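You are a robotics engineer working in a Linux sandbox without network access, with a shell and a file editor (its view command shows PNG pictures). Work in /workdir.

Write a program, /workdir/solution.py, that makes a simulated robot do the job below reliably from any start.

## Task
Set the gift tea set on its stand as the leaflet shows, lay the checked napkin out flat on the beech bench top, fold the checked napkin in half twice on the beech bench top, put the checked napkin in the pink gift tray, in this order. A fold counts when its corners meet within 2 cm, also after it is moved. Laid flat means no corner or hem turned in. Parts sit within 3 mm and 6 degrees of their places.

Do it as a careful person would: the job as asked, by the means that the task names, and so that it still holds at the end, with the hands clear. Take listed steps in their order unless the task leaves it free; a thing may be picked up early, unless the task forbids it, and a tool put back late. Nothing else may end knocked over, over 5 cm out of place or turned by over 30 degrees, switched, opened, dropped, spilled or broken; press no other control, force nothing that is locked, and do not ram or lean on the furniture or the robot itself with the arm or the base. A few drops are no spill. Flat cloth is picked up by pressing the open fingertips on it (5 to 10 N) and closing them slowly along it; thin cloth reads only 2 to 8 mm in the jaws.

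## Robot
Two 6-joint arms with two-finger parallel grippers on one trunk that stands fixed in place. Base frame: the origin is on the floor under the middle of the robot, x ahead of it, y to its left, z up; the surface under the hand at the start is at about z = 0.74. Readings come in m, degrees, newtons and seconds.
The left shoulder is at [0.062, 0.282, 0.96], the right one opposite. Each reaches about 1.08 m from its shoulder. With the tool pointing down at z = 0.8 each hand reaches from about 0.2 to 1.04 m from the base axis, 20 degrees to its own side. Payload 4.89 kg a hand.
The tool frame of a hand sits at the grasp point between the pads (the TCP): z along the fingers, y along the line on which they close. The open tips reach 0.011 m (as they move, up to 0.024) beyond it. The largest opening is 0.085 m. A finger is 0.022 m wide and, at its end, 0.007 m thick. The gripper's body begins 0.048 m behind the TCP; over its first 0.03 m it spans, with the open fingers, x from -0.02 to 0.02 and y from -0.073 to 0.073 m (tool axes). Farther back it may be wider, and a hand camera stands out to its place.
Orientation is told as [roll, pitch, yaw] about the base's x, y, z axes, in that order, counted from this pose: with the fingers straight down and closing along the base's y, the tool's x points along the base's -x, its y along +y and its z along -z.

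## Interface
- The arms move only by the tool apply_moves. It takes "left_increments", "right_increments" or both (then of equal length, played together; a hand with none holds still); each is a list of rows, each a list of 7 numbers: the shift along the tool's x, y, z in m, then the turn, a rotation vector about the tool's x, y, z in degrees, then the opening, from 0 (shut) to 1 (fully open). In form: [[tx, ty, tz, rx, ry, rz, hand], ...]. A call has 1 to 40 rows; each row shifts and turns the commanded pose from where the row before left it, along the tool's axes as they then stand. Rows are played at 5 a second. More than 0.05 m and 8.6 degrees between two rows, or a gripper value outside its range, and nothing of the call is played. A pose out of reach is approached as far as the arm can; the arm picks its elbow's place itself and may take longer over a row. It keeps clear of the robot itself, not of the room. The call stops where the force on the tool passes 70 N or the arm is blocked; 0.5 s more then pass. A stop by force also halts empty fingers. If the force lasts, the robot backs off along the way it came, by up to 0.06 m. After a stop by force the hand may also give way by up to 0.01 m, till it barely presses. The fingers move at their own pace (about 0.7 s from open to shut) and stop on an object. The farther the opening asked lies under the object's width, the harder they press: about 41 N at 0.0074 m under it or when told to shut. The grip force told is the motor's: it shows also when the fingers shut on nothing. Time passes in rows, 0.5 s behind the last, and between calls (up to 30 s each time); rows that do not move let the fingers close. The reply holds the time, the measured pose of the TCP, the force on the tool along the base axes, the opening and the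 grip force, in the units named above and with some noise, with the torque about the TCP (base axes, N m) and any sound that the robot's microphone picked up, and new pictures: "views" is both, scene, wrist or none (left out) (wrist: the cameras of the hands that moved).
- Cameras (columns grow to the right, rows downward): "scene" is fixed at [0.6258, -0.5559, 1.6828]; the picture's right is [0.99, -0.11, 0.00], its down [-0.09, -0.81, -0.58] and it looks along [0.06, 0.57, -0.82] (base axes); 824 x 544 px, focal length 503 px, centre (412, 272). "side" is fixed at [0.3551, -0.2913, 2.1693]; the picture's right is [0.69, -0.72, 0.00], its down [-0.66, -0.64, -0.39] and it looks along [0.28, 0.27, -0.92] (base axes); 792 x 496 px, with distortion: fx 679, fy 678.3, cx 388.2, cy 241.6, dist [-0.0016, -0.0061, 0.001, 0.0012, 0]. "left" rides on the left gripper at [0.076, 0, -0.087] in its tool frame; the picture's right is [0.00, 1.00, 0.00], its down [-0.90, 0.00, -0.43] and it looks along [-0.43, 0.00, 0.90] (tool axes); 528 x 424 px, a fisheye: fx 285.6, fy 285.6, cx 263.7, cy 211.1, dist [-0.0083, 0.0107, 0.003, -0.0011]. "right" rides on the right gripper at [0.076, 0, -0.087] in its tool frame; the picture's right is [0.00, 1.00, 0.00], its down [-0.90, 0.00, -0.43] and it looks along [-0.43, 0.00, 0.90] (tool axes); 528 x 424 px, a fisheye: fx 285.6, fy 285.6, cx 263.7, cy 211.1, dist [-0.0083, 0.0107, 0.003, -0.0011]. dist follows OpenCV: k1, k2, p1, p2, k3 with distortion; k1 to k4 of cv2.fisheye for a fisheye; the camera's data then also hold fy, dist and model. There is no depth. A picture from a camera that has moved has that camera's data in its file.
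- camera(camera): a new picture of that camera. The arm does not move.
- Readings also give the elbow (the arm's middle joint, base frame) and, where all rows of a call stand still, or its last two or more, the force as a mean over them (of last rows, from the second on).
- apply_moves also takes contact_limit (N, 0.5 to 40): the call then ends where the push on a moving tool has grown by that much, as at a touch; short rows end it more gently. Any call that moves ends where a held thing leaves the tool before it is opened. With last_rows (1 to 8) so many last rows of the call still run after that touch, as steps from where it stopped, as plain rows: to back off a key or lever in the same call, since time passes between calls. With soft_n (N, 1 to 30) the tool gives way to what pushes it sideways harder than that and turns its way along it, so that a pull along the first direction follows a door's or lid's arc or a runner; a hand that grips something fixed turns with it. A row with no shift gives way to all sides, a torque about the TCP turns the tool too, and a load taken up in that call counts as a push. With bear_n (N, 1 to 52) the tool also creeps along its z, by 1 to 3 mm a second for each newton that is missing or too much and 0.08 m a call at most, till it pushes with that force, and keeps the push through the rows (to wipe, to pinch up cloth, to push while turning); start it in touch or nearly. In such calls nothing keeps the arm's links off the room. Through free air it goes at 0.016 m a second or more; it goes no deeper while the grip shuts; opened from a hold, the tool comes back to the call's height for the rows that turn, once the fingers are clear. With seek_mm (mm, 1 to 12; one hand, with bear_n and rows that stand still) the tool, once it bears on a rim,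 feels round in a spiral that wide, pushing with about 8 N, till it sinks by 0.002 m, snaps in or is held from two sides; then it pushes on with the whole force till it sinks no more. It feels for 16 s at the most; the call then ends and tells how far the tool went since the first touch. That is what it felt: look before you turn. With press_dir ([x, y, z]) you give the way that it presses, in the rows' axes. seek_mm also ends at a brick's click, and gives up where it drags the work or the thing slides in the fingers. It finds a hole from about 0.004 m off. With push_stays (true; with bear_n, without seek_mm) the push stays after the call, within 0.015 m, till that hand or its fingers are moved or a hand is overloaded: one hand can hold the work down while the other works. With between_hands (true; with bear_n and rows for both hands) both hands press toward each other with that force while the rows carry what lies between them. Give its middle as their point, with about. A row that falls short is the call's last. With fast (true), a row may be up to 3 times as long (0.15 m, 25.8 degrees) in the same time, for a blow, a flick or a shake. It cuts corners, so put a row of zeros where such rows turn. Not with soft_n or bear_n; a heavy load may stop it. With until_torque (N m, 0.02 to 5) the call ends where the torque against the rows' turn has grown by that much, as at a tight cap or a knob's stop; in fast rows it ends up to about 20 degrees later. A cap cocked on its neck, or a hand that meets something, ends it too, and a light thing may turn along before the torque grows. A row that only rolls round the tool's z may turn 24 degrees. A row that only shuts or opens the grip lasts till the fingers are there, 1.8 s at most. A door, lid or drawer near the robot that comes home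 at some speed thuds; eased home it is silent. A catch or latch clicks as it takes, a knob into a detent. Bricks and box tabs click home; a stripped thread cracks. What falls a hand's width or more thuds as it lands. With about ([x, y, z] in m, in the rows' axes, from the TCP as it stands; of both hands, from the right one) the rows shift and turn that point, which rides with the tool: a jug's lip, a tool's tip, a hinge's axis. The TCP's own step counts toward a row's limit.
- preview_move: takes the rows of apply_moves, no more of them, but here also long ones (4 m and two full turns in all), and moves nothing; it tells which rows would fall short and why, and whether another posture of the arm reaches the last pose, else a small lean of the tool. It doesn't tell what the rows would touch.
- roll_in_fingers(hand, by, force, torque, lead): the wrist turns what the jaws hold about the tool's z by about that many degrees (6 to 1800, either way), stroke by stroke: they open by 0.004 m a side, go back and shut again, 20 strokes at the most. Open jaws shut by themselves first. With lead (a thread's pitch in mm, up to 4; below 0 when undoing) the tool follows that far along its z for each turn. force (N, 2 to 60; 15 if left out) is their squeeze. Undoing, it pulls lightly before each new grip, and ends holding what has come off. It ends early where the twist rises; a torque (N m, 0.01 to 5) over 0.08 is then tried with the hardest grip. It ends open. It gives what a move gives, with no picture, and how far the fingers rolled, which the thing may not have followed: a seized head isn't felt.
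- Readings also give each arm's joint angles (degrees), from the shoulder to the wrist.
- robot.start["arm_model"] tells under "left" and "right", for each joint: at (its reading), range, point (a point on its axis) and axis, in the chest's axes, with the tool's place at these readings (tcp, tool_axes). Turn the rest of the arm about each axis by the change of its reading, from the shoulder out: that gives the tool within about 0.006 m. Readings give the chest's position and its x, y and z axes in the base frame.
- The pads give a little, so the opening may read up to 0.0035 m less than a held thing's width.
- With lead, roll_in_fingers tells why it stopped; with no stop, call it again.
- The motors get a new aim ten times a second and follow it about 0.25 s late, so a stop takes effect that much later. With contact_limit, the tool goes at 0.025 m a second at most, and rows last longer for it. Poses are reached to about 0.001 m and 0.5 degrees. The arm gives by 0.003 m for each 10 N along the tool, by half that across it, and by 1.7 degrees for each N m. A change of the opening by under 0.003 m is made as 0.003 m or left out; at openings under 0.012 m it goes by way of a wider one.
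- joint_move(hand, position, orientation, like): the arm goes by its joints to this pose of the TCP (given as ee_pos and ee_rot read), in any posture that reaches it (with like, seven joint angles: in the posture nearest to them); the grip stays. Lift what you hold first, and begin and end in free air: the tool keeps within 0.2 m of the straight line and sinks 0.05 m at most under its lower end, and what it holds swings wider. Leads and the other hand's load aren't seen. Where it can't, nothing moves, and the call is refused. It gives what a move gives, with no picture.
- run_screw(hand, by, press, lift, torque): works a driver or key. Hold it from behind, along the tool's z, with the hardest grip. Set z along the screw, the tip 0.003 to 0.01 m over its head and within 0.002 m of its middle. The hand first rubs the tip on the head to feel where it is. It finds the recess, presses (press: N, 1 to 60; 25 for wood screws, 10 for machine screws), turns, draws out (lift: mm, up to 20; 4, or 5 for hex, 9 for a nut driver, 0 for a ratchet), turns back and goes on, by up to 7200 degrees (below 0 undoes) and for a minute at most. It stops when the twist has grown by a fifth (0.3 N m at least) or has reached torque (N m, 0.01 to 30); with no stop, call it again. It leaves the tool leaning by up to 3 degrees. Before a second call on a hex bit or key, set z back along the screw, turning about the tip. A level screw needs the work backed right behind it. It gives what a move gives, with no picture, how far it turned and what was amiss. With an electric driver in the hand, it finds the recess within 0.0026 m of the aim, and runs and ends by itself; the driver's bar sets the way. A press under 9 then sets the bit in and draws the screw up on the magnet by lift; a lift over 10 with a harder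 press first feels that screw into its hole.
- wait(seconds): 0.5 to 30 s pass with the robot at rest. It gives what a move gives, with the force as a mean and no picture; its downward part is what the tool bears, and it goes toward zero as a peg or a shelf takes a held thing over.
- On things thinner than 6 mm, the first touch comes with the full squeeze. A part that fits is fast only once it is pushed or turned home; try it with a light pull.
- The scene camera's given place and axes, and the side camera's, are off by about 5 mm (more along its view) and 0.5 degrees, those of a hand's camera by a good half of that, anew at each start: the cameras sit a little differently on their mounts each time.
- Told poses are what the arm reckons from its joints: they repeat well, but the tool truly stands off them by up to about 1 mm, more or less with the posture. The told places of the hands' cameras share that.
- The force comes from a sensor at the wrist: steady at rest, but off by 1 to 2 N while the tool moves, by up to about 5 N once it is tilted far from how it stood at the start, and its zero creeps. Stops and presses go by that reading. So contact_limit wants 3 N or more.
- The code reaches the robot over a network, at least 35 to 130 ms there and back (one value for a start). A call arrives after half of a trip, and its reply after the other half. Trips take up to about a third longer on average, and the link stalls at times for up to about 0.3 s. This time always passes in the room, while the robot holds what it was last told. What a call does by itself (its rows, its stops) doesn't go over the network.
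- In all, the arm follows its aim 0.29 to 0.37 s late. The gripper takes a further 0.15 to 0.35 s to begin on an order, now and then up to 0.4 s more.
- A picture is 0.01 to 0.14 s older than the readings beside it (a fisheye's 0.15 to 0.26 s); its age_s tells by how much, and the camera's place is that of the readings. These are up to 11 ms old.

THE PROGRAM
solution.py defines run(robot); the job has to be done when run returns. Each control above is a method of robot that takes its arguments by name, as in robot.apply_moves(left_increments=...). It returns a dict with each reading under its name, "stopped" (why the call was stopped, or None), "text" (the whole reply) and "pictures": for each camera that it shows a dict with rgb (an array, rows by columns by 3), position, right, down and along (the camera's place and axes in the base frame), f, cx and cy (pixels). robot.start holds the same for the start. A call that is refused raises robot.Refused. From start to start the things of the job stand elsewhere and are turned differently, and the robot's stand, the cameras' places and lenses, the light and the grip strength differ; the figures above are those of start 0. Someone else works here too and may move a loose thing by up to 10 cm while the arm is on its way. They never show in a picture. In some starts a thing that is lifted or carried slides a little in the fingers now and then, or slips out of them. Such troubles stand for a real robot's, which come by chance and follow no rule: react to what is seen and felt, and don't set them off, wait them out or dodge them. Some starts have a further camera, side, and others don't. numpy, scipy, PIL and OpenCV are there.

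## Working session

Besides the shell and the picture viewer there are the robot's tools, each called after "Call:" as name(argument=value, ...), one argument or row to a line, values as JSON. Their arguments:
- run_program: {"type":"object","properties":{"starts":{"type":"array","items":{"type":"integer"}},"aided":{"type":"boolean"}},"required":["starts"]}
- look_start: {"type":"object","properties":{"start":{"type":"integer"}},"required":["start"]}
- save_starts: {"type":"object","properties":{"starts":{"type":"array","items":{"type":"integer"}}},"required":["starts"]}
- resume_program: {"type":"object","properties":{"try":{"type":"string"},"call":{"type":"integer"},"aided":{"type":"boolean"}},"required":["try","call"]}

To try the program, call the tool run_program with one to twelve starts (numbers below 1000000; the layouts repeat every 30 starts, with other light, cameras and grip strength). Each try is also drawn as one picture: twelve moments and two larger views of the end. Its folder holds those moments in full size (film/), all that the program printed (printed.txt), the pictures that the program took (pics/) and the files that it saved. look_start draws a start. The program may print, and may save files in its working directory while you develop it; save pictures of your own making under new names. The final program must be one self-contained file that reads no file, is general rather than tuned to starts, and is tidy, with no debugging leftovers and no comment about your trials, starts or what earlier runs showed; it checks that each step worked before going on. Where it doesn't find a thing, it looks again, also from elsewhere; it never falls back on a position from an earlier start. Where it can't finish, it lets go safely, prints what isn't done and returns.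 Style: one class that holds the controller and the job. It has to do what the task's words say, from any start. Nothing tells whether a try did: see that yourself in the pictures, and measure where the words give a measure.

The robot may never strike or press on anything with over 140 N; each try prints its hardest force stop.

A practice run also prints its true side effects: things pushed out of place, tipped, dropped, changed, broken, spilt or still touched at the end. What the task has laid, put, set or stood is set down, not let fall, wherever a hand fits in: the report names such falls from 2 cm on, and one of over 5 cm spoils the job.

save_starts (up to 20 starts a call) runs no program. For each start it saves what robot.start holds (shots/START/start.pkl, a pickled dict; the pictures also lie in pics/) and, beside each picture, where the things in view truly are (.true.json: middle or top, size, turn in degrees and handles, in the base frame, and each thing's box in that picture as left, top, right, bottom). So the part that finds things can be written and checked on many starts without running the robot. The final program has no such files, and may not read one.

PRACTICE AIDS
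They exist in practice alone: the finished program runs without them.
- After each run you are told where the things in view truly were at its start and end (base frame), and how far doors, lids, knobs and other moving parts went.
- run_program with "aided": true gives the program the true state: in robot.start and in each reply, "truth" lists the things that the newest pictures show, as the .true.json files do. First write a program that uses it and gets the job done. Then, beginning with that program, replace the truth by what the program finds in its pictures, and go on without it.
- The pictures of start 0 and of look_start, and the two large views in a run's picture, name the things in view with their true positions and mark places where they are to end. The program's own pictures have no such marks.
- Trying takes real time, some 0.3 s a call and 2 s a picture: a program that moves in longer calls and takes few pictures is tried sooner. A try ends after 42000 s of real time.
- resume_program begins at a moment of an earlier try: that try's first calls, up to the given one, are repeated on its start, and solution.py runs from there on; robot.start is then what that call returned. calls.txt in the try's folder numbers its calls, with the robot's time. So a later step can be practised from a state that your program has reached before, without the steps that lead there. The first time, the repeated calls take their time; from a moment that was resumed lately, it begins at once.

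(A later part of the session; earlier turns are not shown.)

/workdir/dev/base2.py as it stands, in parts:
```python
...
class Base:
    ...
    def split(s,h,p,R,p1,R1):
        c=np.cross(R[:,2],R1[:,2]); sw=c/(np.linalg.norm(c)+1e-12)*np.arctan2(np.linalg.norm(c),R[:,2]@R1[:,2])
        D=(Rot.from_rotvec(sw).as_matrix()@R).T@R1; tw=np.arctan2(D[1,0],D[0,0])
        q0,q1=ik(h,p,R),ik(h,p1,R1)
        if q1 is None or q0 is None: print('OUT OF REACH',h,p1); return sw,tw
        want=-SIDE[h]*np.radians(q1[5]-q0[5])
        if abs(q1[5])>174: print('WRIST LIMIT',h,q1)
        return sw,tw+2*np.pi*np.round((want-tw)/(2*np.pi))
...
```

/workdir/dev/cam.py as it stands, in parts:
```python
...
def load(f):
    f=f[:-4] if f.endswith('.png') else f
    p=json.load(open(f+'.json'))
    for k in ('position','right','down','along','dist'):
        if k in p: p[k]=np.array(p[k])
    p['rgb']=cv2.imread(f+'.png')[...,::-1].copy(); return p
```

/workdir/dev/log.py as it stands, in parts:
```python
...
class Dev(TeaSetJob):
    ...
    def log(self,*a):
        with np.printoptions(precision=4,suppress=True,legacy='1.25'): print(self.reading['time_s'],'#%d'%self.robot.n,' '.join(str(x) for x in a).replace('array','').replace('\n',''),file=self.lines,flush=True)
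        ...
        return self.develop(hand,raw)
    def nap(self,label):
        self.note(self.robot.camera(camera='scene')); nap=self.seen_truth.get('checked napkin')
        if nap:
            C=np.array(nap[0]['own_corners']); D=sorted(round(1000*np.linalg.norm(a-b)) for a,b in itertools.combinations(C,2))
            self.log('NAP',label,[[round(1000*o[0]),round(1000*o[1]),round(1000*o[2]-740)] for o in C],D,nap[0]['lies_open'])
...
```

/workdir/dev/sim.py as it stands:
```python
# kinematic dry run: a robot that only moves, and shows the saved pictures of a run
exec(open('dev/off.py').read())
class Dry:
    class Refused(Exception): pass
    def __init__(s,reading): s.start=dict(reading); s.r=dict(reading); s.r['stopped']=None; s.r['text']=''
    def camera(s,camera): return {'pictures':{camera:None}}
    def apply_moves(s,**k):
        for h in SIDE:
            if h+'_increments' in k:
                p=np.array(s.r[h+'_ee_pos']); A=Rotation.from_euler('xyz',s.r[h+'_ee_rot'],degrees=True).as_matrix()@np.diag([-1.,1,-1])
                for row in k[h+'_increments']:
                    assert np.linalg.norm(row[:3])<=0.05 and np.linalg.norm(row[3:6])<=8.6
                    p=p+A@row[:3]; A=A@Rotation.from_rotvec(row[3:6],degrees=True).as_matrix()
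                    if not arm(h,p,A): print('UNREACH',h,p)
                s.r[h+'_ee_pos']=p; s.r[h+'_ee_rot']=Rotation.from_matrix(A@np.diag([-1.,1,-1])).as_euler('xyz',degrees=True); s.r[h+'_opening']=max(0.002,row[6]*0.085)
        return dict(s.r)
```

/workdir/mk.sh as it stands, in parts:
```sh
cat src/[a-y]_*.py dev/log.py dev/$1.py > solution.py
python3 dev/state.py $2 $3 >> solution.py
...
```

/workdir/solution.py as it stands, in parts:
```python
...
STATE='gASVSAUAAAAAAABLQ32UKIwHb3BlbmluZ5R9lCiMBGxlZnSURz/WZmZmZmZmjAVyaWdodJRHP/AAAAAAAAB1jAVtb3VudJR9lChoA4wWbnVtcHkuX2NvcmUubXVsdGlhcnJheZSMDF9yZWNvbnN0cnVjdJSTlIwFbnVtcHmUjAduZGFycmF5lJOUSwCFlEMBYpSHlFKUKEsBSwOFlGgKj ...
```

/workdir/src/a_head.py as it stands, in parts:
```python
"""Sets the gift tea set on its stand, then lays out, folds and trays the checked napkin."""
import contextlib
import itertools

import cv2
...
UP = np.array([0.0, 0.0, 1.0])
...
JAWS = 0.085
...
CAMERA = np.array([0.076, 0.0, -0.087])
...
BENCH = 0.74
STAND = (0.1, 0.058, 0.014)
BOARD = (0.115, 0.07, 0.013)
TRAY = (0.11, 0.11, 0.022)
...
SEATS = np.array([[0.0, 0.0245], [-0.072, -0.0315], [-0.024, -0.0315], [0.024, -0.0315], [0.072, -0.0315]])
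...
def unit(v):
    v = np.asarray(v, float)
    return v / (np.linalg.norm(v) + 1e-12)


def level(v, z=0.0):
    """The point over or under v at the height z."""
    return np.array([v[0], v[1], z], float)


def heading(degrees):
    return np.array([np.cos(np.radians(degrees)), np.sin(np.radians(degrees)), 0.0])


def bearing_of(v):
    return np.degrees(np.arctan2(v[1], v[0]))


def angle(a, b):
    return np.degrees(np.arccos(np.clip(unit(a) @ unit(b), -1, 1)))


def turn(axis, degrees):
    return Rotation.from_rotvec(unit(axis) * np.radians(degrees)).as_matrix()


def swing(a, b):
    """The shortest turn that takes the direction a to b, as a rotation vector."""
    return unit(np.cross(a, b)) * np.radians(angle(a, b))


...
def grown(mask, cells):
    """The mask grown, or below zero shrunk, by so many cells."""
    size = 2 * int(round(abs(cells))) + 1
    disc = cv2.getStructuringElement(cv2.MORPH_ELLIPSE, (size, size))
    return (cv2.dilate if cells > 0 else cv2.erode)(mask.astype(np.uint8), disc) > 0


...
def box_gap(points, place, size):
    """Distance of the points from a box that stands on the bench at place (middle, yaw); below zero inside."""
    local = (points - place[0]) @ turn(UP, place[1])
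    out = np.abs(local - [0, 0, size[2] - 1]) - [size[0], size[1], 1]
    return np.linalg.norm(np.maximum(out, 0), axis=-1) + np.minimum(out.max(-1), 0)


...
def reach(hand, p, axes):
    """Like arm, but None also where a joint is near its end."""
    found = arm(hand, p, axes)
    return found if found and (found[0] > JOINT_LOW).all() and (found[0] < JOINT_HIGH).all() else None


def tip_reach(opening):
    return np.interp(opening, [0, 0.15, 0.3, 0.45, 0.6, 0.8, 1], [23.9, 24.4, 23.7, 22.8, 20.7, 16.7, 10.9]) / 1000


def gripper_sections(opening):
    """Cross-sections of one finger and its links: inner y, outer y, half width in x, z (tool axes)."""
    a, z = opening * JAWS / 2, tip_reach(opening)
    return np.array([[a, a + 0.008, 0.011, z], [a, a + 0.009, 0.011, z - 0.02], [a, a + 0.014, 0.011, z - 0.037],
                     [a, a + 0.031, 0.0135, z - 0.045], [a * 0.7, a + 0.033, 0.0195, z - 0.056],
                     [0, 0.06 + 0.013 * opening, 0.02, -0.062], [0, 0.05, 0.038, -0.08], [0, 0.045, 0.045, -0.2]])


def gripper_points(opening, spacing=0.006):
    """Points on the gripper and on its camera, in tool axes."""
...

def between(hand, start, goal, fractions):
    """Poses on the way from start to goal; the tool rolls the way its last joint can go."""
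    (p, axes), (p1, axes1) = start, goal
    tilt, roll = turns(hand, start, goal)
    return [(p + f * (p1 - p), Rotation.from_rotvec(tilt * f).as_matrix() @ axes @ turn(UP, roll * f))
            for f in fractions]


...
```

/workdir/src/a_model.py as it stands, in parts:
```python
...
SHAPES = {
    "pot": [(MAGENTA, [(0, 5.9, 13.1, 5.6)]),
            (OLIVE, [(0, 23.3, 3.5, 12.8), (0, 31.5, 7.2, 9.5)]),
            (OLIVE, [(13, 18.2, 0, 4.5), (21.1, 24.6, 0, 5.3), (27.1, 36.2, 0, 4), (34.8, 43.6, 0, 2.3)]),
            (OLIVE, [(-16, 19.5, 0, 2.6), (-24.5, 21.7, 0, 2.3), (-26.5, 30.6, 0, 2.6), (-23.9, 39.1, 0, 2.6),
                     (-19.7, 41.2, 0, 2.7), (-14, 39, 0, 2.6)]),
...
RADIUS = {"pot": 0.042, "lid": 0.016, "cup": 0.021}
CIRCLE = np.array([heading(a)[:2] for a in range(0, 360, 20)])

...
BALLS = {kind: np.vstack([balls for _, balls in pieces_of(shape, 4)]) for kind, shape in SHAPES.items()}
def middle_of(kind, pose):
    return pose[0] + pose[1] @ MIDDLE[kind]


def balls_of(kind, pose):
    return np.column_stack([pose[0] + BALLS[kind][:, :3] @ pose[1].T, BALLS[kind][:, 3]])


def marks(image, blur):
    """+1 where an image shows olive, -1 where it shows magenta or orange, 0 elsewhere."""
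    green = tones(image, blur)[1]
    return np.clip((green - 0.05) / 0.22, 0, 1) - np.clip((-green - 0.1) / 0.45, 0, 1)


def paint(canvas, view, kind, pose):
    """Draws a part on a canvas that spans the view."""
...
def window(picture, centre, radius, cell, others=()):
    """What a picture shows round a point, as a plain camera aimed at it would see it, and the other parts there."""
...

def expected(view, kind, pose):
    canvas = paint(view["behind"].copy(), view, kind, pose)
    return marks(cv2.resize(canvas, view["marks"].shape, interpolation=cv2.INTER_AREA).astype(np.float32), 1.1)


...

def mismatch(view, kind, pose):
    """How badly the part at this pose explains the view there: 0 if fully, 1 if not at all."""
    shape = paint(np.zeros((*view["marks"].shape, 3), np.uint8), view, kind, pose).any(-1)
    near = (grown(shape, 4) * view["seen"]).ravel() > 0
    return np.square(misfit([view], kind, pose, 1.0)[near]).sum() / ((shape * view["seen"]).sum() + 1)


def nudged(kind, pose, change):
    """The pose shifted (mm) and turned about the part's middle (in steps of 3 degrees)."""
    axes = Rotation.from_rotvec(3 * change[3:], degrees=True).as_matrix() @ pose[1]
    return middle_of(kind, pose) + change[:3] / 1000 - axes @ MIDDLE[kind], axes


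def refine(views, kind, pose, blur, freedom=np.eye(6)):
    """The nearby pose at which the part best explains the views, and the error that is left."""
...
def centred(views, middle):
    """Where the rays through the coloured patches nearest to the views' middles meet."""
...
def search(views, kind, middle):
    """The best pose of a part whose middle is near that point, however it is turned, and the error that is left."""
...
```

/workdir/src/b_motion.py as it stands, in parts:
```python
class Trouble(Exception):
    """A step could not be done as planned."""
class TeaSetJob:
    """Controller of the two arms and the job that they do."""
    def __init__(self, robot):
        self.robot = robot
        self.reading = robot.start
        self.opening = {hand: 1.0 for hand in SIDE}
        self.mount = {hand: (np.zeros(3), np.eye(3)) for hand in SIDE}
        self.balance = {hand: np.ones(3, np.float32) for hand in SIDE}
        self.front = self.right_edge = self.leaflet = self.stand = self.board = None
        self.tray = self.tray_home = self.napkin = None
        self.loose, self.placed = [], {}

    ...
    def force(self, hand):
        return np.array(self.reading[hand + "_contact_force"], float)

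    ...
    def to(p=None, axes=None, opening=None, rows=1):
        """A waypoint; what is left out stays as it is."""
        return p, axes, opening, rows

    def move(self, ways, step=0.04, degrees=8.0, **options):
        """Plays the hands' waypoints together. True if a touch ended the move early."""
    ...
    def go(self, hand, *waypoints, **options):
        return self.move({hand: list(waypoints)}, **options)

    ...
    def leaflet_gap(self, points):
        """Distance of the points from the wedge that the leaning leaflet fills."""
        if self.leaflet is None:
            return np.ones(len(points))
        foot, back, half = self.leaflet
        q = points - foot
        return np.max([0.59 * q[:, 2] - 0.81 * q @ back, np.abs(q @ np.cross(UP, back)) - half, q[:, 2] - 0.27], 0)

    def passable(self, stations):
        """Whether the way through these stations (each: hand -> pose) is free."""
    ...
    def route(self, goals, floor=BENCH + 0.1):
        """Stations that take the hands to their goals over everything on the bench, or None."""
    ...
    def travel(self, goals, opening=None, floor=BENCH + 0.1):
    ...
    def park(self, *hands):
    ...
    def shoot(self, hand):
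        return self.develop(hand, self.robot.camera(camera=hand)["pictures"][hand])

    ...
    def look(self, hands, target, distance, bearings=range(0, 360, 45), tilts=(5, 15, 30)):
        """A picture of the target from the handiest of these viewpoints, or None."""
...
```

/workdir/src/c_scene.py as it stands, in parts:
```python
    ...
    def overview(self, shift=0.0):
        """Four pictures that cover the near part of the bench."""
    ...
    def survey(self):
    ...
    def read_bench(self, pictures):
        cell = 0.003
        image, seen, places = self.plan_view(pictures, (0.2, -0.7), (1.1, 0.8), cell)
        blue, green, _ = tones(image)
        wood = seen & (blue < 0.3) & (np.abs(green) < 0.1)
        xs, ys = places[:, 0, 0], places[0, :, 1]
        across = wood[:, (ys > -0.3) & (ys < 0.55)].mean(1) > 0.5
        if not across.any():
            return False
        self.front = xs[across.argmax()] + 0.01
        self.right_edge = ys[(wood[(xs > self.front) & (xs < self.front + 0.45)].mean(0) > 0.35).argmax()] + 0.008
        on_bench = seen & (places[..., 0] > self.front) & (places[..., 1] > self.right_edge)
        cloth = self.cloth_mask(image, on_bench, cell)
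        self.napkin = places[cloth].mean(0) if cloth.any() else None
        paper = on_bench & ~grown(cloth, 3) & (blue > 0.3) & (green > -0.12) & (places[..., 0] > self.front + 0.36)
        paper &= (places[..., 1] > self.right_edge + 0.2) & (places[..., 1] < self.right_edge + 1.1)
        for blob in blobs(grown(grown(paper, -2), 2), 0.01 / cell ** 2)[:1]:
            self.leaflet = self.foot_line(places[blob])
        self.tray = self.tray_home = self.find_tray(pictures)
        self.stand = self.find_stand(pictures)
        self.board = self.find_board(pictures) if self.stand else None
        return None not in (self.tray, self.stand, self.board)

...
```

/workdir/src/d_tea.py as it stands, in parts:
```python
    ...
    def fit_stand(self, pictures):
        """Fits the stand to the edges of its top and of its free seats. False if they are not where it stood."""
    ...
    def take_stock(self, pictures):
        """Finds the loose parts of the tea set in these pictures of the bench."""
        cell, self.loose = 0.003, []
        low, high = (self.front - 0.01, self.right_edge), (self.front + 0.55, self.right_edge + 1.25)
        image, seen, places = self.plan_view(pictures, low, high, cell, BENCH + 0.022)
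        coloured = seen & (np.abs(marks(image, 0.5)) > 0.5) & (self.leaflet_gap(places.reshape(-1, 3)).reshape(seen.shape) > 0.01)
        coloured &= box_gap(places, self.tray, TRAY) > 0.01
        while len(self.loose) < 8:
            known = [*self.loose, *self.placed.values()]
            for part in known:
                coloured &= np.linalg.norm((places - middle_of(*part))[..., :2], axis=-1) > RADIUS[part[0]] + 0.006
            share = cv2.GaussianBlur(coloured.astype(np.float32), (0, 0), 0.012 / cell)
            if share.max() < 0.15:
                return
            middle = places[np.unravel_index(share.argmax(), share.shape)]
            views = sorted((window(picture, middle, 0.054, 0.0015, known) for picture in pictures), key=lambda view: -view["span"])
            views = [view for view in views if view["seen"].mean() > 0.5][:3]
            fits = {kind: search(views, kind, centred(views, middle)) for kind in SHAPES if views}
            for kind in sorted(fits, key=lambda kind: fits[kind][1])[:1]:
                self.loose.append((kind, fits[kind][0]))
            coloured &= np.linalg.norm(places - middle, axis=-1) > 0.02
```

```bash
cd /workdir && python3 - <<'EOF'
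s=open('src/a_head.py').read()
s=s.replace("import contextlib\n","import contextlib\nimport functools\n")
s=s.replace('''def between(hand, start, goal, fractions):''','''def gripper_gap(balls, p, axes, opening):
    """Least distance of the balls (x, y, z, radius) from the gripper, for each of its poses."""
    q = (balls[:, :3] - p[:, None]) @ axes
    *sizes, heights = gripper_sections(opening)[::-1].T
    inner, outer, half = (np.interp(q[..., 2], heights, size) for size in sizes)
    x, y = np.abs(q[..., 0]), np.abs(q[..., 1])
    out = np.stack([x - half, np.maximum(inner - y, y - outer), q[..., 2] - heights[-1]], -1)
    gap = np.linalg.norm(np.maximum(out, 0), axis=-1) + np.minimum(out.max(-1), 0)
    return (np.minimum(gap, np.linalg.norm(q - CAMERA, axis=-1) - 0.035) - balls[:, 3]).min(-1, initial=1.0)


def joined(frame, pose):
    """A pose (or many) that is given within a frame, in the frame's surroundings."""
    return frame[0] + pose[0] @ frame[1].T, frame[1] @ pose[1]


def within(frame, pose):
    return (pose[0] - frame[0]) @ frame[1], frame[1].T @ pose[1]


def between(hand, start, goal, fractions):''')
open('src/a_head.py','w').write(s)

s=open('src/a_model.py').read()
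s=s.replace('''CIRCLE = np''','''LYING = {"pot": 93, "lid": 55, "cup": 106}
ORDER = ("pot", "lid", "cup", "cup", "cup", "cup")
SEAT_FLOOR, LID_HEIGHT, LID_HOLE = 0.0125, 0.037, 0.007
# Where the pads may hold a part: middle and width in mm, the line on which they close (None: any level one), cost.
HOLDS = {"pot": [((0, 0, 29), 36, (0, 1, 0), 0), ((4.2, 0, 37.1), 67.4, (0.99, 0, 0.14), 2), ((0, 0, 5.9), 37.4, None, 2)],
         "lid": [((0, 0, 9.3), 23, None, 0), ((0, 0, 22.1), 7.2, None, 3)],
         "cup": [((0, 0, 21), 21.6, None, 0), ((0, 0, 2.9), 30.2, None, 1)]}
PLAY = 0.012
CIRCLE = np''')
s=s.replace('''def marks(image, blur):''','''@functools.cache
def grips(kind):
    """For each hold of a part: its width, and the tool poses in the part's axes that take it there, with their costs."""
    holds = []
    for middle, width, line, price in HOLDS[kind]:
        width, found = width / 1000, []
        for y in (unit(line), -unit(line)) if line else [heading(a) for a in range(0, 360, 15)]:
            x = unit(np.cross(UP, y))
            for lean in range(0, 360, 10):
                axes = turn(y, lean) @ np.column_stack([x, y, np.cross(x, y)])
                found += [(np.array(middle) / 1000 + axes @ [aside, 0, depth - tip_reach(width / JAWS)], axes,
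                           price + 0.005 / depth + (aside / 0.005) ** 2)
                          for aside in (0, -0.004, 0.004, -0.007, 0.007) for depth in (0.002, 0.004, 0.008)]
        p, axes, cost = (np.array(column) for column in zip(*found))
        close, wide = (gripper_gap(BALLS[kind], p, axes, (width + play) / JAWS) for play in (0.004, PLAY))
        fit = (close > 0.0015) & (wide > 0.002)
        holds.append((width, p[fit], axes[fit], (cost + np.maximum(0, 0.005 - wide) / 0.002)[fit]))
    return holds


def marks(image, blur):''')
a=s.index('def mismatch');b=s.index('def nudged')
s=s[:a]+'''def mismatch(view, kind, pose):
    """How badly the part at this pose explains the view there: 0 if fully, 1 if it could as well be missing."""
    shape = paint(np.zeros((*view["marks"].shape, 3), np.uint8), view, kind, pose).any(-1)
    near, drawn = grown(shape, 3) * view["seen"], expected(view, (kind, pose))
    return (np.sum(near * (drawn - view["marks"]) ** 2) + 5) / (np.sum(near * (drawn - expected(view)) ** 2) + 5)


'''+s[b:]
s=s.replace('''def expected(view, kind, pose):
    canvas = paint(view["behind"].copy(), view, kind, pose)
''','''def expected(view, part=None):
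    canvas = paint(view["behind"].copy(), view, *part) if part else view["behind"]
''').replace("expected(view, kind, pose)","expected(view, (kind, pose))")
open('src/a_model.py','w').write(s)

s=open('src/c_scene.py').read()
s=s.replace('''        self.napkin = places[cloth].mean(0) if cloth.any() else None
''','''        self.napkin = places[cloth].mean(0) if cloth.any() else None
        self.heap = np.insert(places[::4, ::4][cloth[::4, ::4]] + 0.005 * UP, 3, 0.012, axis=1)
''')
open('src/c_scene.py','w').write(s)
s=open('src/b_motion.py').read()
s=s.replace("self.tray_home = self.napkin = None","self.tray_home = self.napkin = self.heap = None")
open('src/b_motion.py','w').write(s)

s=open('src/d_tea.py').read()
s=s.replace("known = [*self.loose, *self.placed.values()]","known = self.parts()")
s+='''
    def stand_frame(self):
        return self.stand[0], turn(UP, self.stand[1])

    def parts(self):
        """The parts whose places are known, other than the one being worked on."""
        return self.loose + [(ORDER[slot], joined(self.stand_frame(), pose)) for slot, pose in self.placed.items()]

    def place_of(self, slot):
        """The pose at which the leaflet shows this part."""
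        if ORDER[slot] == "lid":
            return joined(self.stand_frame(), (self.placed[0][0] + LID_HEIGHT * UP, np.eye(3)))
        return joined(self.stand_frame(), (level(SEATS[max(0, slot - 1)], SEAT_FLOOR), np.eye(3)))

    def off_place(self, slot, pose):
        """How far a part is from its place, as a share of what the task allows."""
        p, axes = within(self.place_of(slot), pose)
        twist = angle(axes[:, 2], UP) if ORDER[slot] == "lid" else np.degrees(Rotation.from_matrix(axes).magnitude())
        self.log("off", slot, p * 1000, twist, angle(axes[:, 2], UP))
        return max(np.hypot(*p[:2]) / 0.003, abs(p[2]) / 0.006, twist / 6)

    def look_round(self, target, distance=0.18):
        """Close pictures of a point from three sides."""
        sides = [(75, 100, 50, 125), (180, 155, 205), (285, 260, 310, 235)]
        if self.pose("left")[1][1, 0] < 0:
            sides.reverse()
        pictures = [self.look(["left"], target, distance, bearings, (25, 12)) for bearings in sides]
        return [picture for picture in pictures if picture]

    def examine(self, pictures, kind, pose):
        """The exact pose of a part that is thought to be near this pose, or None if it is not there."""
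        middle = middle_of(kind, pose)
        views = [window(picture, middle, RADIUS[kind] + 0.015, 0.001, self.parts()) for picture in pictures]
        pose = min(refine(views, kind, pose, 1.5), search(views, kind, centred(views, middle)), key=lambda fit: fit[1])[0]
        views = [window(picture, middle_of(kind, pose), RADIUS[kind] + 0.004, 0.0005, self.parts()) for picture in pictures]
        pose = refine(views, kind, pose, 1.0)[0]
        self.log("examine", kind, [round(mismatch(view, kind, pose), 2) for view in views], self.told(kind, pose))
        if len(views) < 2 or np.mean([mismatch(view, kind, pose) for view in views]) > 0.35:
            return None
        balls = balls_of(kind, pose)
        low = (balls[:, 2] - balls[:, 3]).min() - BENCH
        rise = min((floor - low for floor in (0, BOARD[2], BOARD[2] - LID_HOLE * (kind == "lid"))), key=abs)
        return pose[0] + rise * (abs(rise) < 0.003) * UP, pose[1]

    def glimpse(self, picture, kind, pose, held):
        """The pose of a part right before or in the fingers, from one picture; None if it is not there."""
        view = window(picture, middle_of(kind, pose), RADIUS[kind] + 0.008, 0.0005, self.parts())
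        freedom = np.eye(6) if held else np.hstack([view["axes"].T[:2], np.zeros((2, 3))])
        found = refine([view], kind, refine([view], kind, pose, 2.5, freedom)[0], 1.0, freedom)[0]
        self.log("glimpse", held, round(mismatch(view, kind, found), 2), 1000 * (middle_of(kind, found) - middle_of(kind, pose)) @ picture["tool"][1],
                 Rotation.from_matrix(found[1] @ pose[1].T).as_rotvec(degrees=True) @ picture["tool"][1], self.told(kind, found))
        return found if mismatch(view, kind, found) < 0.4 else None

    # ------------------------------------------------------------------ moving the tea set

    def floor_gap(self, points):
        """Distance of the points from the bench and the flat things on it."""
        boxes = ((self.stand, STAND, 0.002), (self.board, BOARD, 0.004), (self.tray, TRAY, 0.008))
        gaps = [box_gap(points, place, np.add(size, (doubt, doubt, 0))) for place, size, doubt in boxes]
        return np.min([points[..., 2] - BENCH, self.leaflet_gap(points), *gaps], 0)

    def cramped(self, p, axes, width):
        """The cost of working the jaws at these tool poses; infinite where they would touch something."""
        cost = np.full(len(p), np.inf)
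        upright = np.flatnonzero(axes[:, 2, 2] < -0.3)
        p, axes = p[upright], axes[upright]
        points = np.vstack([gripper_points((width + play) / JAWS, 0.02) for play in (0, PLAY)])
        body = np.clip((tip_reach(width / JAWS) - points[:, 2] - 0.005) / 5, 0, 0.007)
        floor = (self.floor_gap(p[:, None] + points @ axes.transpose(0, 2, 1)) - body).min(1, initial=1.0)
        balls = np.vstack([np.zeros((0, 4)), *(balls_of(*part) for part in self.parts())])
        parts, cloth = (gripper_gap(some, p, axes, (width + PLAY) / JAWS) for some in (balls, self.heap))
        price = (np.degrees(np.arccos(-axes[:, 2, 2].clip(-1, 1))) / 32) ** 2 + np.maximum(0, 0.003 - floor) / 0.003
        price += np.maximum(0, 0.01 - parts) / 0.003 + np.clip(-cloth / 0.003, 0, 4)
        cost[upright] = np.where((floor > 0) & (parts > 0.003), price, np.inf)
        return cost

    def free_spot(self, near):
        """A bare place on the bench for setting a part down in between."""
        x, y = np.meshgrid(self.front + np.arange(0.1, 0.35, 0.02), self.right_edge + np.arange(0.4, 1.1, 0.02))
        spots = np.column_stack([x.ravel(), y.ravel(), np.full(x.size, BENCH)])
        things = np.vstack([self.heap[:, :3], *(balls_of(*part)[::9, :3] for part in self.parts()), near + UP])
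        room = np.min([box_gap(spots, *box) for box in ((self.stand, STAND), (self.board, BOARD), (self.tray, TRAY))]
                      + [np.linalg.norm(spots[:, None] - things, axis=-1).min(1), self.leaflet_gap(spots) - 0.05], 0)
        return spots[np.argmax(np.minimum(room, 0.09) - 0.05 * np.linalg.norm(spots - near, axis=1))]

    def rests(self, kind, pose):
        """Poses at a free spot from which a part settles more nearly upright, with their costs."""
        spot = self.free_spot(pose[0])
        leans = [(np.eye(3), 4)] + [(turn(heading(way), lean), 4 + lean / 5) for lean in (10, 20) for way in range(0, 360, 30)]
        if angle(pose[1][:, 2], UP) > LYING[kind] + 20:
            leans += [(turn(heading(way), LYING[kind]), 9) for way in (0, 180)]
        for axes, price in leans:
            balls = balls_of(kind, (np.zeros(3), axes))
            yield (spot - (balls[:, 2] - balls[:, 3]).min() * UP, axes), price

    def carry_way(self, kind, grip, width, start, end):
        """The two tool poses between which a part is carried, as low as is safe; None if there is no way."""
        start, end = joined(start, grip), joined(end, grip)
        held, points = within(grip, (np.zeros(3), np.eye(3))), gripper_points((width + PLAY) / JAWS, 0.02)
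        others = np.vstack([[0, 0, 0, 0], *(balls_of(*part) for part in self.parts())])
        if not all(reach("left", p - back * axes[:, 2], axes) for p, axes in (start, end) for back in (0, 0.035)):
            return None
        for lift in (0.02, 0.035, 0.05, 0.07, 0.1):
            heights = [middle_of(kind, joined(pose, held))[2] for pose in (start, end)]
            over = [(p + (max(heights) + lift - z) * UP, axes) for (p, axes), z in zip((start, end), heights)]
            for p, axes in between("left", *over, np.linspace(0, 1, 25)):
                balls = balls_of(kind, joined((p, axes), held))
                gaps = np.linalg.norm(balls[:, None, :3] - others[:, :3], axis=-1) - balls[:, 3:] - others[:, 3]
                if min(gaps.min(), (self.floor_gap(balls[:, :3]) - balls[:, 3]).min(), self.floor_gap(p + points @ axes.T).min(),
                       gripper_gap(np.vstack([others, self.heap]), p[None], axes[None], (width + PLAY) / JAWS)[0]) < 0.008:
                    break
            else:
                return over if self.passable([{"left": pose} for pose in (start, start, *over, end)]) else None
        return None

    def plan_carry(self, kind, pose, goal):
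        """The best grip (tool pose in the part's axes, width) and where it takes the part: to its goal or a step nearer."""
        options, targets = [], [(goal, 0), *self.rests(kind, pose)]
        for width, p, axes, cost in grips(kind):
            taken = joined(pose, (p, axes))
            cost = cost + self.cramped(*taken, width)
            fit = [i for i in np.flatnonzero(np.isfinite(cost)) if reach("left", taken[0][i], taken[1][i])]
            for target, price in targets if fit else []:
                total = cost[fit] + price + self.cramped(*joined(target, (p[fit], axes[fit])), width)
                options += [(total[i], (p[fit[i]], axes[fit[i]]), width, target) for i in np.argsort(total)[:80] if total[i] < np.inf]
        for total, grip, width, target in sorted(options, key=lambda option: option[0]):
            start = joined(pose, grip)
            ends = [target] if target is goal else [(target[0], turn(UP, yaw) @ target[1]) for yaw in range(0, 360, 30)]
            for end in sorted(ends, key=lambda end: -np.trace(start[1].T @ end[1] @ grip[1])):
                p, axes = joined(end, grip)
                if (self.cramped(p[None], axes[None], width)[0] < np.inf and self.carry_way(kind, grip, width, pose, end)
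                        and self.route({"left": (start[0] - 0.035 * start[1][:, 2], start[1])})):
                    self.log("plan", kind, round(total, 1), "width", width, "direct", end is goal, "tilts", round(angle(start[1][:, 2], -UP)),
                             round(angle(axes[:, 2], -UP)), "rest", round(angle(end[1][:, 2], UP)), "grip", grip[0], grip[1][:, 1], "end", end[0])
                    return grip, width, end
        raise Trouble(f"no way to take the {kind}")

    def feel_way(self, p, axes, beyond=0.0):
        """Moves the left hand straight there, slowly at the end. Returns how far short it touched something."""
        way = unit(p - self.pose("left")[0])
        touched = (self.go("left", self.to(p - 0.005 * way, axes), step=0.004, contact_limit=5)
                   or self.go("left", self.to(p + beyond * way), step=0.0008, contact_limit=3))
        short = (p - self.pose("left")[0]) @ way
        self.log("feel", touched, round(1000 * short, 1), self.force("left"))
        if touched:
            self.go("left", self.to(self.pose("left")[0] - 0.0005 * way))
        return short

    def take_part(self, kind, pose, grip, width):
        """Grips a part, if it is still there. Returns its pose."""
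        p, axes = joined(pose, grip)
        self.travel({"left": (p - 0.035 * axes[:, 2], axes)}, (width + PLAY) / JAWS)
        pose = self.glimpse(self.shoot("left"), kind, pose, False)
        if pose is None or np.linalg.norm(joined(pose, grip)[0] - p) > 0.004:
            raise Trouble(f"the {kind} has moved")
        if self.feel_way(*joined(pose, grip)) > 0.002:
            raise Trouble(f"the fingers met something on their way to the {kind}")
        self.go("left", self.to(opening=(width + 0.002) / JAWS, rows=3), self.to(opening=(width - 0.005) / JAWS, rows=2), self.to(rows=4))
        self.log("gripped", self.width("left"), self.reading["left_gripper_force"], self.force("left"))
        if self.reading["left_gripper_force"] < 8 or abs(self.width("left") - width + 0.001) > 0.004:
            raise Trouble(f"the {kind} is not in the fingers as planned")
        return pose

    def carry(self, kind, pose, slot):
        """Takes a part to its place, or sets it down more nearly upright. Returns where it was left."""
        goal = self.place_of(slot)
        grip, width, end = self.plan_carry(kind, pose, goal)
        over, direct = self.carry_way(kind, grip, width, pose, end), end is goal
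        held = within(self.pose("left"), self.take_part(kind, pose, grip, width)) if False else None
        pose = self.take_part(kind, pose, grip, width)
        held = within(self.pose("left"), pose)
        p, axes = joined(end, grip)
        self.glimpse(self.shoot("left"), kind, pose, True)
        self.go("left", *(self.to(*pose) for pose in over), step=0.015, degrees=6)
        for attempt in range(3):
            self.go("left", self.to(p + 0.018 * UP, axes), self.to(rows=2), step=0.01)
            picture = self.shoot("left")
            seen = self.glimpse(picture, kind, joined(self.pose("left"), held), True)
            if seen is None:
                raise Trouble(f"the {kind} has left the fingers")
            if direct and self.fit_stand([picture]):
                end = self.place_of(slot)
            self.log("stand", self.share, self.stand, self.truth.get("tea set stand"))
            held = within(self.pose("left"), seen)
            if kind == "lid":
                end = (end[0], Rotation.from_rotvec(swing(seen[1][:, 2], end[1][:, 2])).as_matrix() @ seen[1])
            p, axes = joined(end, within(held, (np.zeros(3), np.eye(3))))
            self.go("left", self.to(p + 0.012 * UP, axes), step=0.005)
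            if self.feel_way(p, axes, 0.005) < 0.003:
                break
        self.go("left", self.to(opening=(width + 0.003) / JAWS, rows=2), self.to(rows=2), self.to(opening=(width + PLAY) / JAWS, rows=2), self.to(rows=3))
        self.go("left", self.to(self.pose("left")[0] - 0.035 * axes[:, 2]), step=0.008)
        return end

    def set_part(self, slot):
        """Brings one part to its place, looking at it anew after every move."""
        kind = ORDER[slot]
        for attempt in range(12):
            spare = [i for i, part in enumerate(self.loose) if part[0] == kind]
            try:
                if not spare:
                    raise Trouble(f"no {kind} is in sight")
                pose = self.loose.pop(min(spare, key=lambda i: np.linalg.norm(self.loose[i][1][0] - self.place_of(slot)[0])))[1]
                pictures = self.look_round(middle_of(kind, pose))
                if box_gap(pose[0], self.stand, STAND) < 0.05:
                    self.fit_stand(pictures)
                pose = self.examine(pictures, kind, pose)
                if pose is None:
                    raise Trouble(f"the {kind} is not where it was")
                if self.off_place(slot, pose) < 0.55:
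                    self.placed[slot] = within(self.stand_frame(), pose)
                    return
                self.loose.append((kind, self.carry(kind, pose, slot)))
            except Trouble as trouble:
                self.log("TROUBLE", trouble)
                self.let_go_part()
                self.take_stock(self.overview((0.0, 0.07, -0.07)[attempt % 3]))
                self.park("right")
        raise Trouble(f"the {kind} could not be set in its place")

    def let_go_part(self):
        p, axes = self.pose("left")
        if self.reading["left_gripper_force"] > 8:
            self.go("left", self.to(level(p, BENCH)), step=0.002, contact_limit=3)
        self.go("left", self.to(opening=(self.width("left") + PLAY) / JAWS, rows=3), self.to(rows=3))
        self.go("left", self.to(self.pose("left")[0] - 0.03 * axes[:, 2]), step=0.008)

    def set_tea(self):
        for slot in range(len(ORDER)):
            if slot not in self.placed:
                self.set_part(slot)
'''
s=s.replace('''        held = within(self.pose("left"), self.take_part(kind, pose, grip, width)) if False else None\n''','')
s=s.replace(" & (self.leaflet_gap(places.reshape(-1, 3)).reshape(seen.shape) > 0.01)"," & (self.leaflet_gap(places) > 0.01)")
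open('src/d_tea.py','w').write(s)
s=open('src/b_motion.py').read()
s=s.replace("return np.ones(len(points))","return np.ones(points.shape[:-1])").replace("0.59 * q[:, 2] - 0.81 * q @ back, np.abs(q @ np.cross(UP, back)) - half, q[:, 2] - 0.27","0.59 * q[..., 2] - 0.81 * q @ back, np.abs(q @ np.cross(UP, back)) - half, q[..., 2] - 0.27")
open('src/b_motion.py','w').write(s)
s=open('dev/log.py').read()
s=s.replace("    def nap(self,label):","""    def told(self,kind,pose):
        c=pose[0]+pose[1]@{'pot':[0.0041,0,0.0235],'lid':[0,0,0.013],'cup':[0.0017,0,0.0115]}[kind]
        out='at %s tilt %.1f yaw %.1f'%((1000*c).round(1),angle(pose[1][:,2],UP),bearing_of(pose[1][:,0]))
        T=self.seen_truth.get({'pot':'gift teapot','lid':'coiled teapot lid','cup':'gift teacup'}[kind])
        if T:
            t=min(T,key=lambda t:np.linalg.norm(t['centre']-c)); out+=' ERR %s true tilt %d yaw %d'%((1000*(c-t['centre'])).round(1),t['tilt'],t['yaw'])
        return out
    def nap(self,label):""")
open('dev/log.py','w').write(s)
EOF
cat > dev/m6.py <<'EOF'
def main(j):
    if not STATE:
        P=j.survey(); j.take_stock(P); j.park('right')
        for part in j.loose: j.log('stock',part[0],j.told(*part))
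        j.log('stand',j.fit_stand(j.look_round(j.stand[0],0.21)),j.share)
    j.set_tea(); j.park('left')
EOF
cat > dev/t_plan.py <<'EOF'
exec(open('dev/sim.py').read())
import time
np.set_printoptions(precision=3,suppress=True,linewidth=200,legacy='1.25')
D=pickle.load(open('/tmp/D21.pkl','rb')); F=pickle.load(open('/tmp/F.pkl','rb'))
TeaSetJob.log=lambda s,*a: print('   ',*a); TeaSetJob.told=lambda s,*a:''
for k in SHAPES: t0=time.time(); print(k,[len(h[1]) for h in grips(k)],time.time()-t0)
for run,(st,P) in D.items():
    if sys.argv[1:] and run[9:] not in sys.argv[1:]: continue
    j=TeaSetJob(Dry(P[3]['reading'])); j.read_bench(P[:4]); j.park('right')
    parts=[]
    for f in F:
        if f['run']!=run or abs(angle(f['pose'][1][:,2],UP)-f['t']['tilt'])>12: continue
        kind,pose=f['kind'],f['pose']; b=balls_of(kind,pose); low=(b[:,2]-b[:,3]).min()-BENCH
        rise=min((fl-low for fl in (0,BOARD[2],BOARD[2]-LID_HOLE*(kind=='lid'))),key=abs); parts.append((kind,(pose[0]+rise*UP,pose[1])))
    j.loose=parts; print(run)
    for slot in range(len(parts)):
        kind,pose=j.loose.pop(0)
        for n in range(4):
            t0=time.time(); goal=j.place_of(slot); print('  %3.0f'%angle(pose[1][:,2],UP),end='')
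            try: grip,w,end=j.plan_carry(kind,pose,goal)
            except Trouble as t: print(t); break
            if time.time()-t0>6: print('      slow',time.time()-t0)
            if end is goal: break
            pose=end if angle(end[1][:,2],UP)>40 else (level(end[0],BENCH),Rotation.from_rotvec(swing(end[1][:,2],UP)).as_matrix()@end[1])
        j.placed[slot]=within(j.stand_frame(),goal)
EOF
export OMP_NUM_THREADS=1; python3 dev/t_plan.py 0 3 4 7 8 | cut -c1-150
```

```text
pot [870, 1080, 8762] 1.0800845623016357
lid [12960, 0] 1.4079780578613281
cup [3478, 9728] 1.317227840423584
021_start0
   93    plan pot 9.1 width 0.0674 direct True tilts 34 60 rest 0 grip [0.004 0.013 0.04 ] [-0.99  0.   -0.14] end [0.588 0.296 0.752]
    0    plan lid 5.3 width 0.023 direct True tilts 0 0 rest 0 grip [0.    0.    0.031] [0. 1. 0.] end [0.588 0.296 0.789]
   44    plan cup 1.6 width 0.0216 direct True tilts 24 20 rest 0 grip [-0.005 -0.003  0.036] [-0.5    0.866 -0.   ] end [0.529 0.365 0.752]
      slow 11.378942251205444
    1    plan cup 0.6 width 0.0216 direct True tilts 1 0 rest 0 grip [0.    0.    0.037] [-0.5    0.866  0.   ] end [0.531 0.317 0.752]
      slow 15.22403073310852
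    1    plan cup 0.6 width 0.0216 direct True tilts 1 0 rest 0 grip [0.    0.    0.037] [-0.5   -0.866  0.   ] end [0.534 0.269 0.752]
      slow 15.800907373428345
    1    plan cup 0.6 width 0.0216 direct True tilts 1 0 rest 0 grip [0.    0.    0.037] [-0.5    0.866  0.   ] end [0.536 0.221 0.752]
      slow 16.35964274406433
021_start3
    0    plan pot 0.6 width 0.036 direct True tilts 0 0 rest 0 grip [0.    0.    0.044] [0. 1. 0.] end [0.459 0.294 0.752]
      slow 8.071818828582764
   56    plan lid 13.3 width 0.023 direct True tilts 20 50 rest 0 grip [-0.019  0.     0.02 ] [-0. -1.  0.] end [0.459 0.294 0.789]
    1    plan cup 0.6 width 0.0216 direct True tilts 1 0 rest 0 grip [0.    0.    0.037] [-0.5    0.866  0.   ] end [0.415 0.374 0.752]
      slow 16.425865173339844
    1    plan cup 0.6 width 0.0216 direct True tilts 1 0 rest 0 grip [0.    0.    0.037] [-0.5    0.866  0.   ] end [0.408 0.327 0.752]
      slow 16.600294828414917
    1    plan cup 0.6 width 0.0216 direct True tilts 1 0 rest 0 grip [0.    0.    0.037] [-0.5   -0.866  0.   ] end [0.4   0.279 0.752]
      slow 16.304415464401245
   40    plan cup 2.5 width 0.0216 direct True tilts 21 20 rest 0 grip [-0.006 -0.003  0.04 ] [-0.5    0.866 -0.   ] end [0.393 0.232 0.752]
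      slow 12.6990225315094
021_start4
    0    plan pot 0.6 width 0.036 direct True tilts 0 0 rest 0 grip [0.    0.    0.044] [0. 1. 0.] end [0.464 0.242 0.752]
      slow 8.044638395309448
  124no way to take the lid
  106    plan cup 9.6 width 0.0216 direct True tilts 57 50 rest 0 grip [-0.01   0.017  0.032] [ 0.866  0.5   -0.   ] end [0.547 0.203 0.752]
   43    plan cup 1.6 width 0.0216 direct True tilts 23 20 rest 0 grip [-0.005 -0.003  0.036] [-0.5    0.866 -0.   ] end [0.525 0.246 0.752]
      slow 11.381556510925293
    1    plan cup 0.6 width 0.0216 direct True tilts 1 0 rest 0 grip [0.    0.    0.037] [0.5   0.866 0.   ] end [0.503 0.289 0.752]
      slow 13.604242324829102
  107no way to take the cup
021_start7
  176    plan pot 17.6 width 0.037399999999999996 direct False tilts 51 39 rest 93 grip [ 0.004  0.014 -0.006] [-0.966  0.259  0.   ] end [0.761 0.711
   93    plan pot 6.9 width 0.0674 direct True tilts 43 50 rest 0 grip [0.003 0.007 0.043] [-0.99  0.   -0.14] end [0.549 0.432 0.752]
  126no way to take the lid
   39    plan cup 1.6 width 0.0216 direct True tilts 25 20 rest 0 grip [ 0.005 -0.003  0.036] [0.5   0.866 0.   ] end [0.505 0.512 0.752]
      slow 7.590615510940552
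    1    plan cup 0.6 width 0.0216 direct True tilts 1 0 rest 0 grip [0.    0.    0.037] [-0.5    0.866  0.   ] end [0.498 0.465 0.752]
      slow 15.7136812210083
    0    plan cup 0.6 width 0.0216 direct True tilts 0 0 rest 0 grip [0.    0.    0.037] [0.5   0.866 0.   ] end [0.49  0.417 0.752]
      slow 13.930300951004028
    0    plan cup 0.6 width 0.0216 direct True tilts 0 0 rest 0 grip [0.    0.    0.037] [-0.5    0.866  0.   ] end [0.483 0.37  0.752]
      slow 13.106594800949097
021_start8
   94    plan pot 10.2 width 0.0674 direct True tilts 53 41 rest 0 grip [ 0.003 -0.014  0.042] [-0.99 -0.   -0.14] end [0.537 0.277 0.752]
    0    plan lid 5.3 width 0.023 direct True tilts 0 0 rest 0 grip [0.    0.    0.031] [0. 1. 0.] end [0.537 0.277 0.789]
    1    plan cup 0.6 width 0.0216 direct True tilts 1 0 rest 0 grip [0.    0.    0.037] [-0.5    0.866  0.   ] end [0.489 0.355 0.752]
      slow 13.820735931396484
  106    plan cup 14.7 width 0.0216 direct False tilts 57 40 rest 10 grip [-0.01   0.017  0.032] [ 0.866  0.5   -0.   ] end [0.73  0.56  0.742]
    0    plan cup 0.6 width 0.0216 direct True tilts 0 0 rest 0 grip [0.    0.    0.037] [-0.5    0.866  0.   ] end [0.484 0.307 0.752]
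      slow 14.488641500473022
    1    plan cup 0.6 width 0.0216 direct True tilts 1 0 rest 0 grip [0.    0.    0.037] [0.259 0.966 0.   ] end [0.479 0.259 0.752]
      slow 15.214475393295288
    1    plan cup 0.6 width 0.0216 direct True tilts 1 0 rest 0 grip [0.    0.    0.037] [-0.5    0.866  0.   ] end [0.474 0.212 0.752]
      slow 16.92035436630249
```

```bash
cd /workdir && cat > /tmp/dbg.py <<'EOF'
src=open('dev/t_plan.py').read().split("    for slot in range(len(parts))")[0]
sys_argv=['4']
import sys; sys.argv=['x','4']
exec(src)
L=list(j.loose)
for idx in (1,5):
    j.loose=[p for i,p in enumerate(L) if i!=idx]; kind,pose=L[idx]
    print(kind,pose[0],pose[1][:,2],pose[1][:,0],'board',j.board,'spot',j.free_spot(pose[0]))
    for width,p,axes,cost in grips(kind):
        taken=joined(pose,(p,axes)); c=cost+j.cramped(*taken,width); ok=np.flatnonzero(np.isfinite(c)); fit=[i for i in ok if reach('left',taken[0][i],taken[1][i])]
        print(width,len(p),len(ok),len(fit),'phi',sorted(set(round(angle(-axes[i][:,2],UP)) for i in fit)),'all',sorted(set(round(angle(-axes[i][:,2],UP)) for i in ok)))
        if fit: print([(round(angle(t[1][:,2],UP)),int(np.isfinite(j.cramped(*joined(t,(p[fit],axes[fit])),width)).sum())) for t,_ in j.rests(kind,pose)])
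EOF
OMP_NUM_THREADS=1 python3 /tmp/dbg.py
```

```text
pot [870, 1080, 8762] 0.9719014167785645
lid [12960, 0] 1.1577751636505127
cup [3478, 9728] 1.1501355171203613
021_start4
lid [0.764 0.317 0.756] [ 0.832  0.    -0.555] [-0.512  0.384 -0.768] board (array([0.67 , 0.344, 0.74 ]), 90.0) spot [0.73 0.58 0.74]
0.023 12960 329 161 phi [80, 90, 100, 110, 120, 130, 140, 150, 160] all [70, 80, 90, 100, 110, 120, 130, 140, 150, 160, 170]
[(0, 0), (10, 0), (10, 0), (10, 0), (10, 0), (10, 0), (10, 0), (10, 0), (10, 0), (10, 0), (10, 0), (10, 0), (10, 0), (20, 0), (20, 0), (20, 0), (20, 0), (20, 0), (20, 0), (20, 0), (20, 0), (20, 0), (20, 0), (20, 0), (20, 0), (55, 0), (55, 0)]
0.0072 0 0 0 phi [] all []
cup [0.755 0.238 0.756] [ 0.957  0.049 -0.286] [-0.167  0.899 -0.406] board (array([0.67 , 0.344, 0.74 ]), 90.0) spot [0.73 0.58 0.74]
0.0216 3478 34 17 phi [70, 80, 90, 100, 110, 120] all [60, 70, 80, 90, 100, 110, 120]
[(0, 0), (10, 0), (10, 0), (10, 0), (10, 0), (10, 0), (10, 0), (10, 0), (10, 0), (10, 0), (10, 0), (10, 0), (10, 0), (20, 0), (20, 1), (20, 0), (20, 0), (20, 0), (20, 0), (20, 0), (20, 0), (20, 0), (20, 0), (20, 0), (20, 0)]
0.030199999999999998 9728 372 200 phi [60, 70, 80, 90, 100, 110, 120, 130, 140, 150, 160] all [50, 60, 70, 80, 90, 100, 110, 120, 130, 140, 150, 160, 170]
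[(0, 0), (10, 0), (10, 0), (10, 0), (10, 0), (10, 0), (10, 0), (10, 0), (10, 0), (10, 0), (10, 0), (10, 0), (10, 0), (20, 0), (20, 1), (20, 1), (20, 0), (20, 0), (20, 0), (20, 0), (20, 0), (20, 0), (20, 0), (20, 0), (20, 0)]
```

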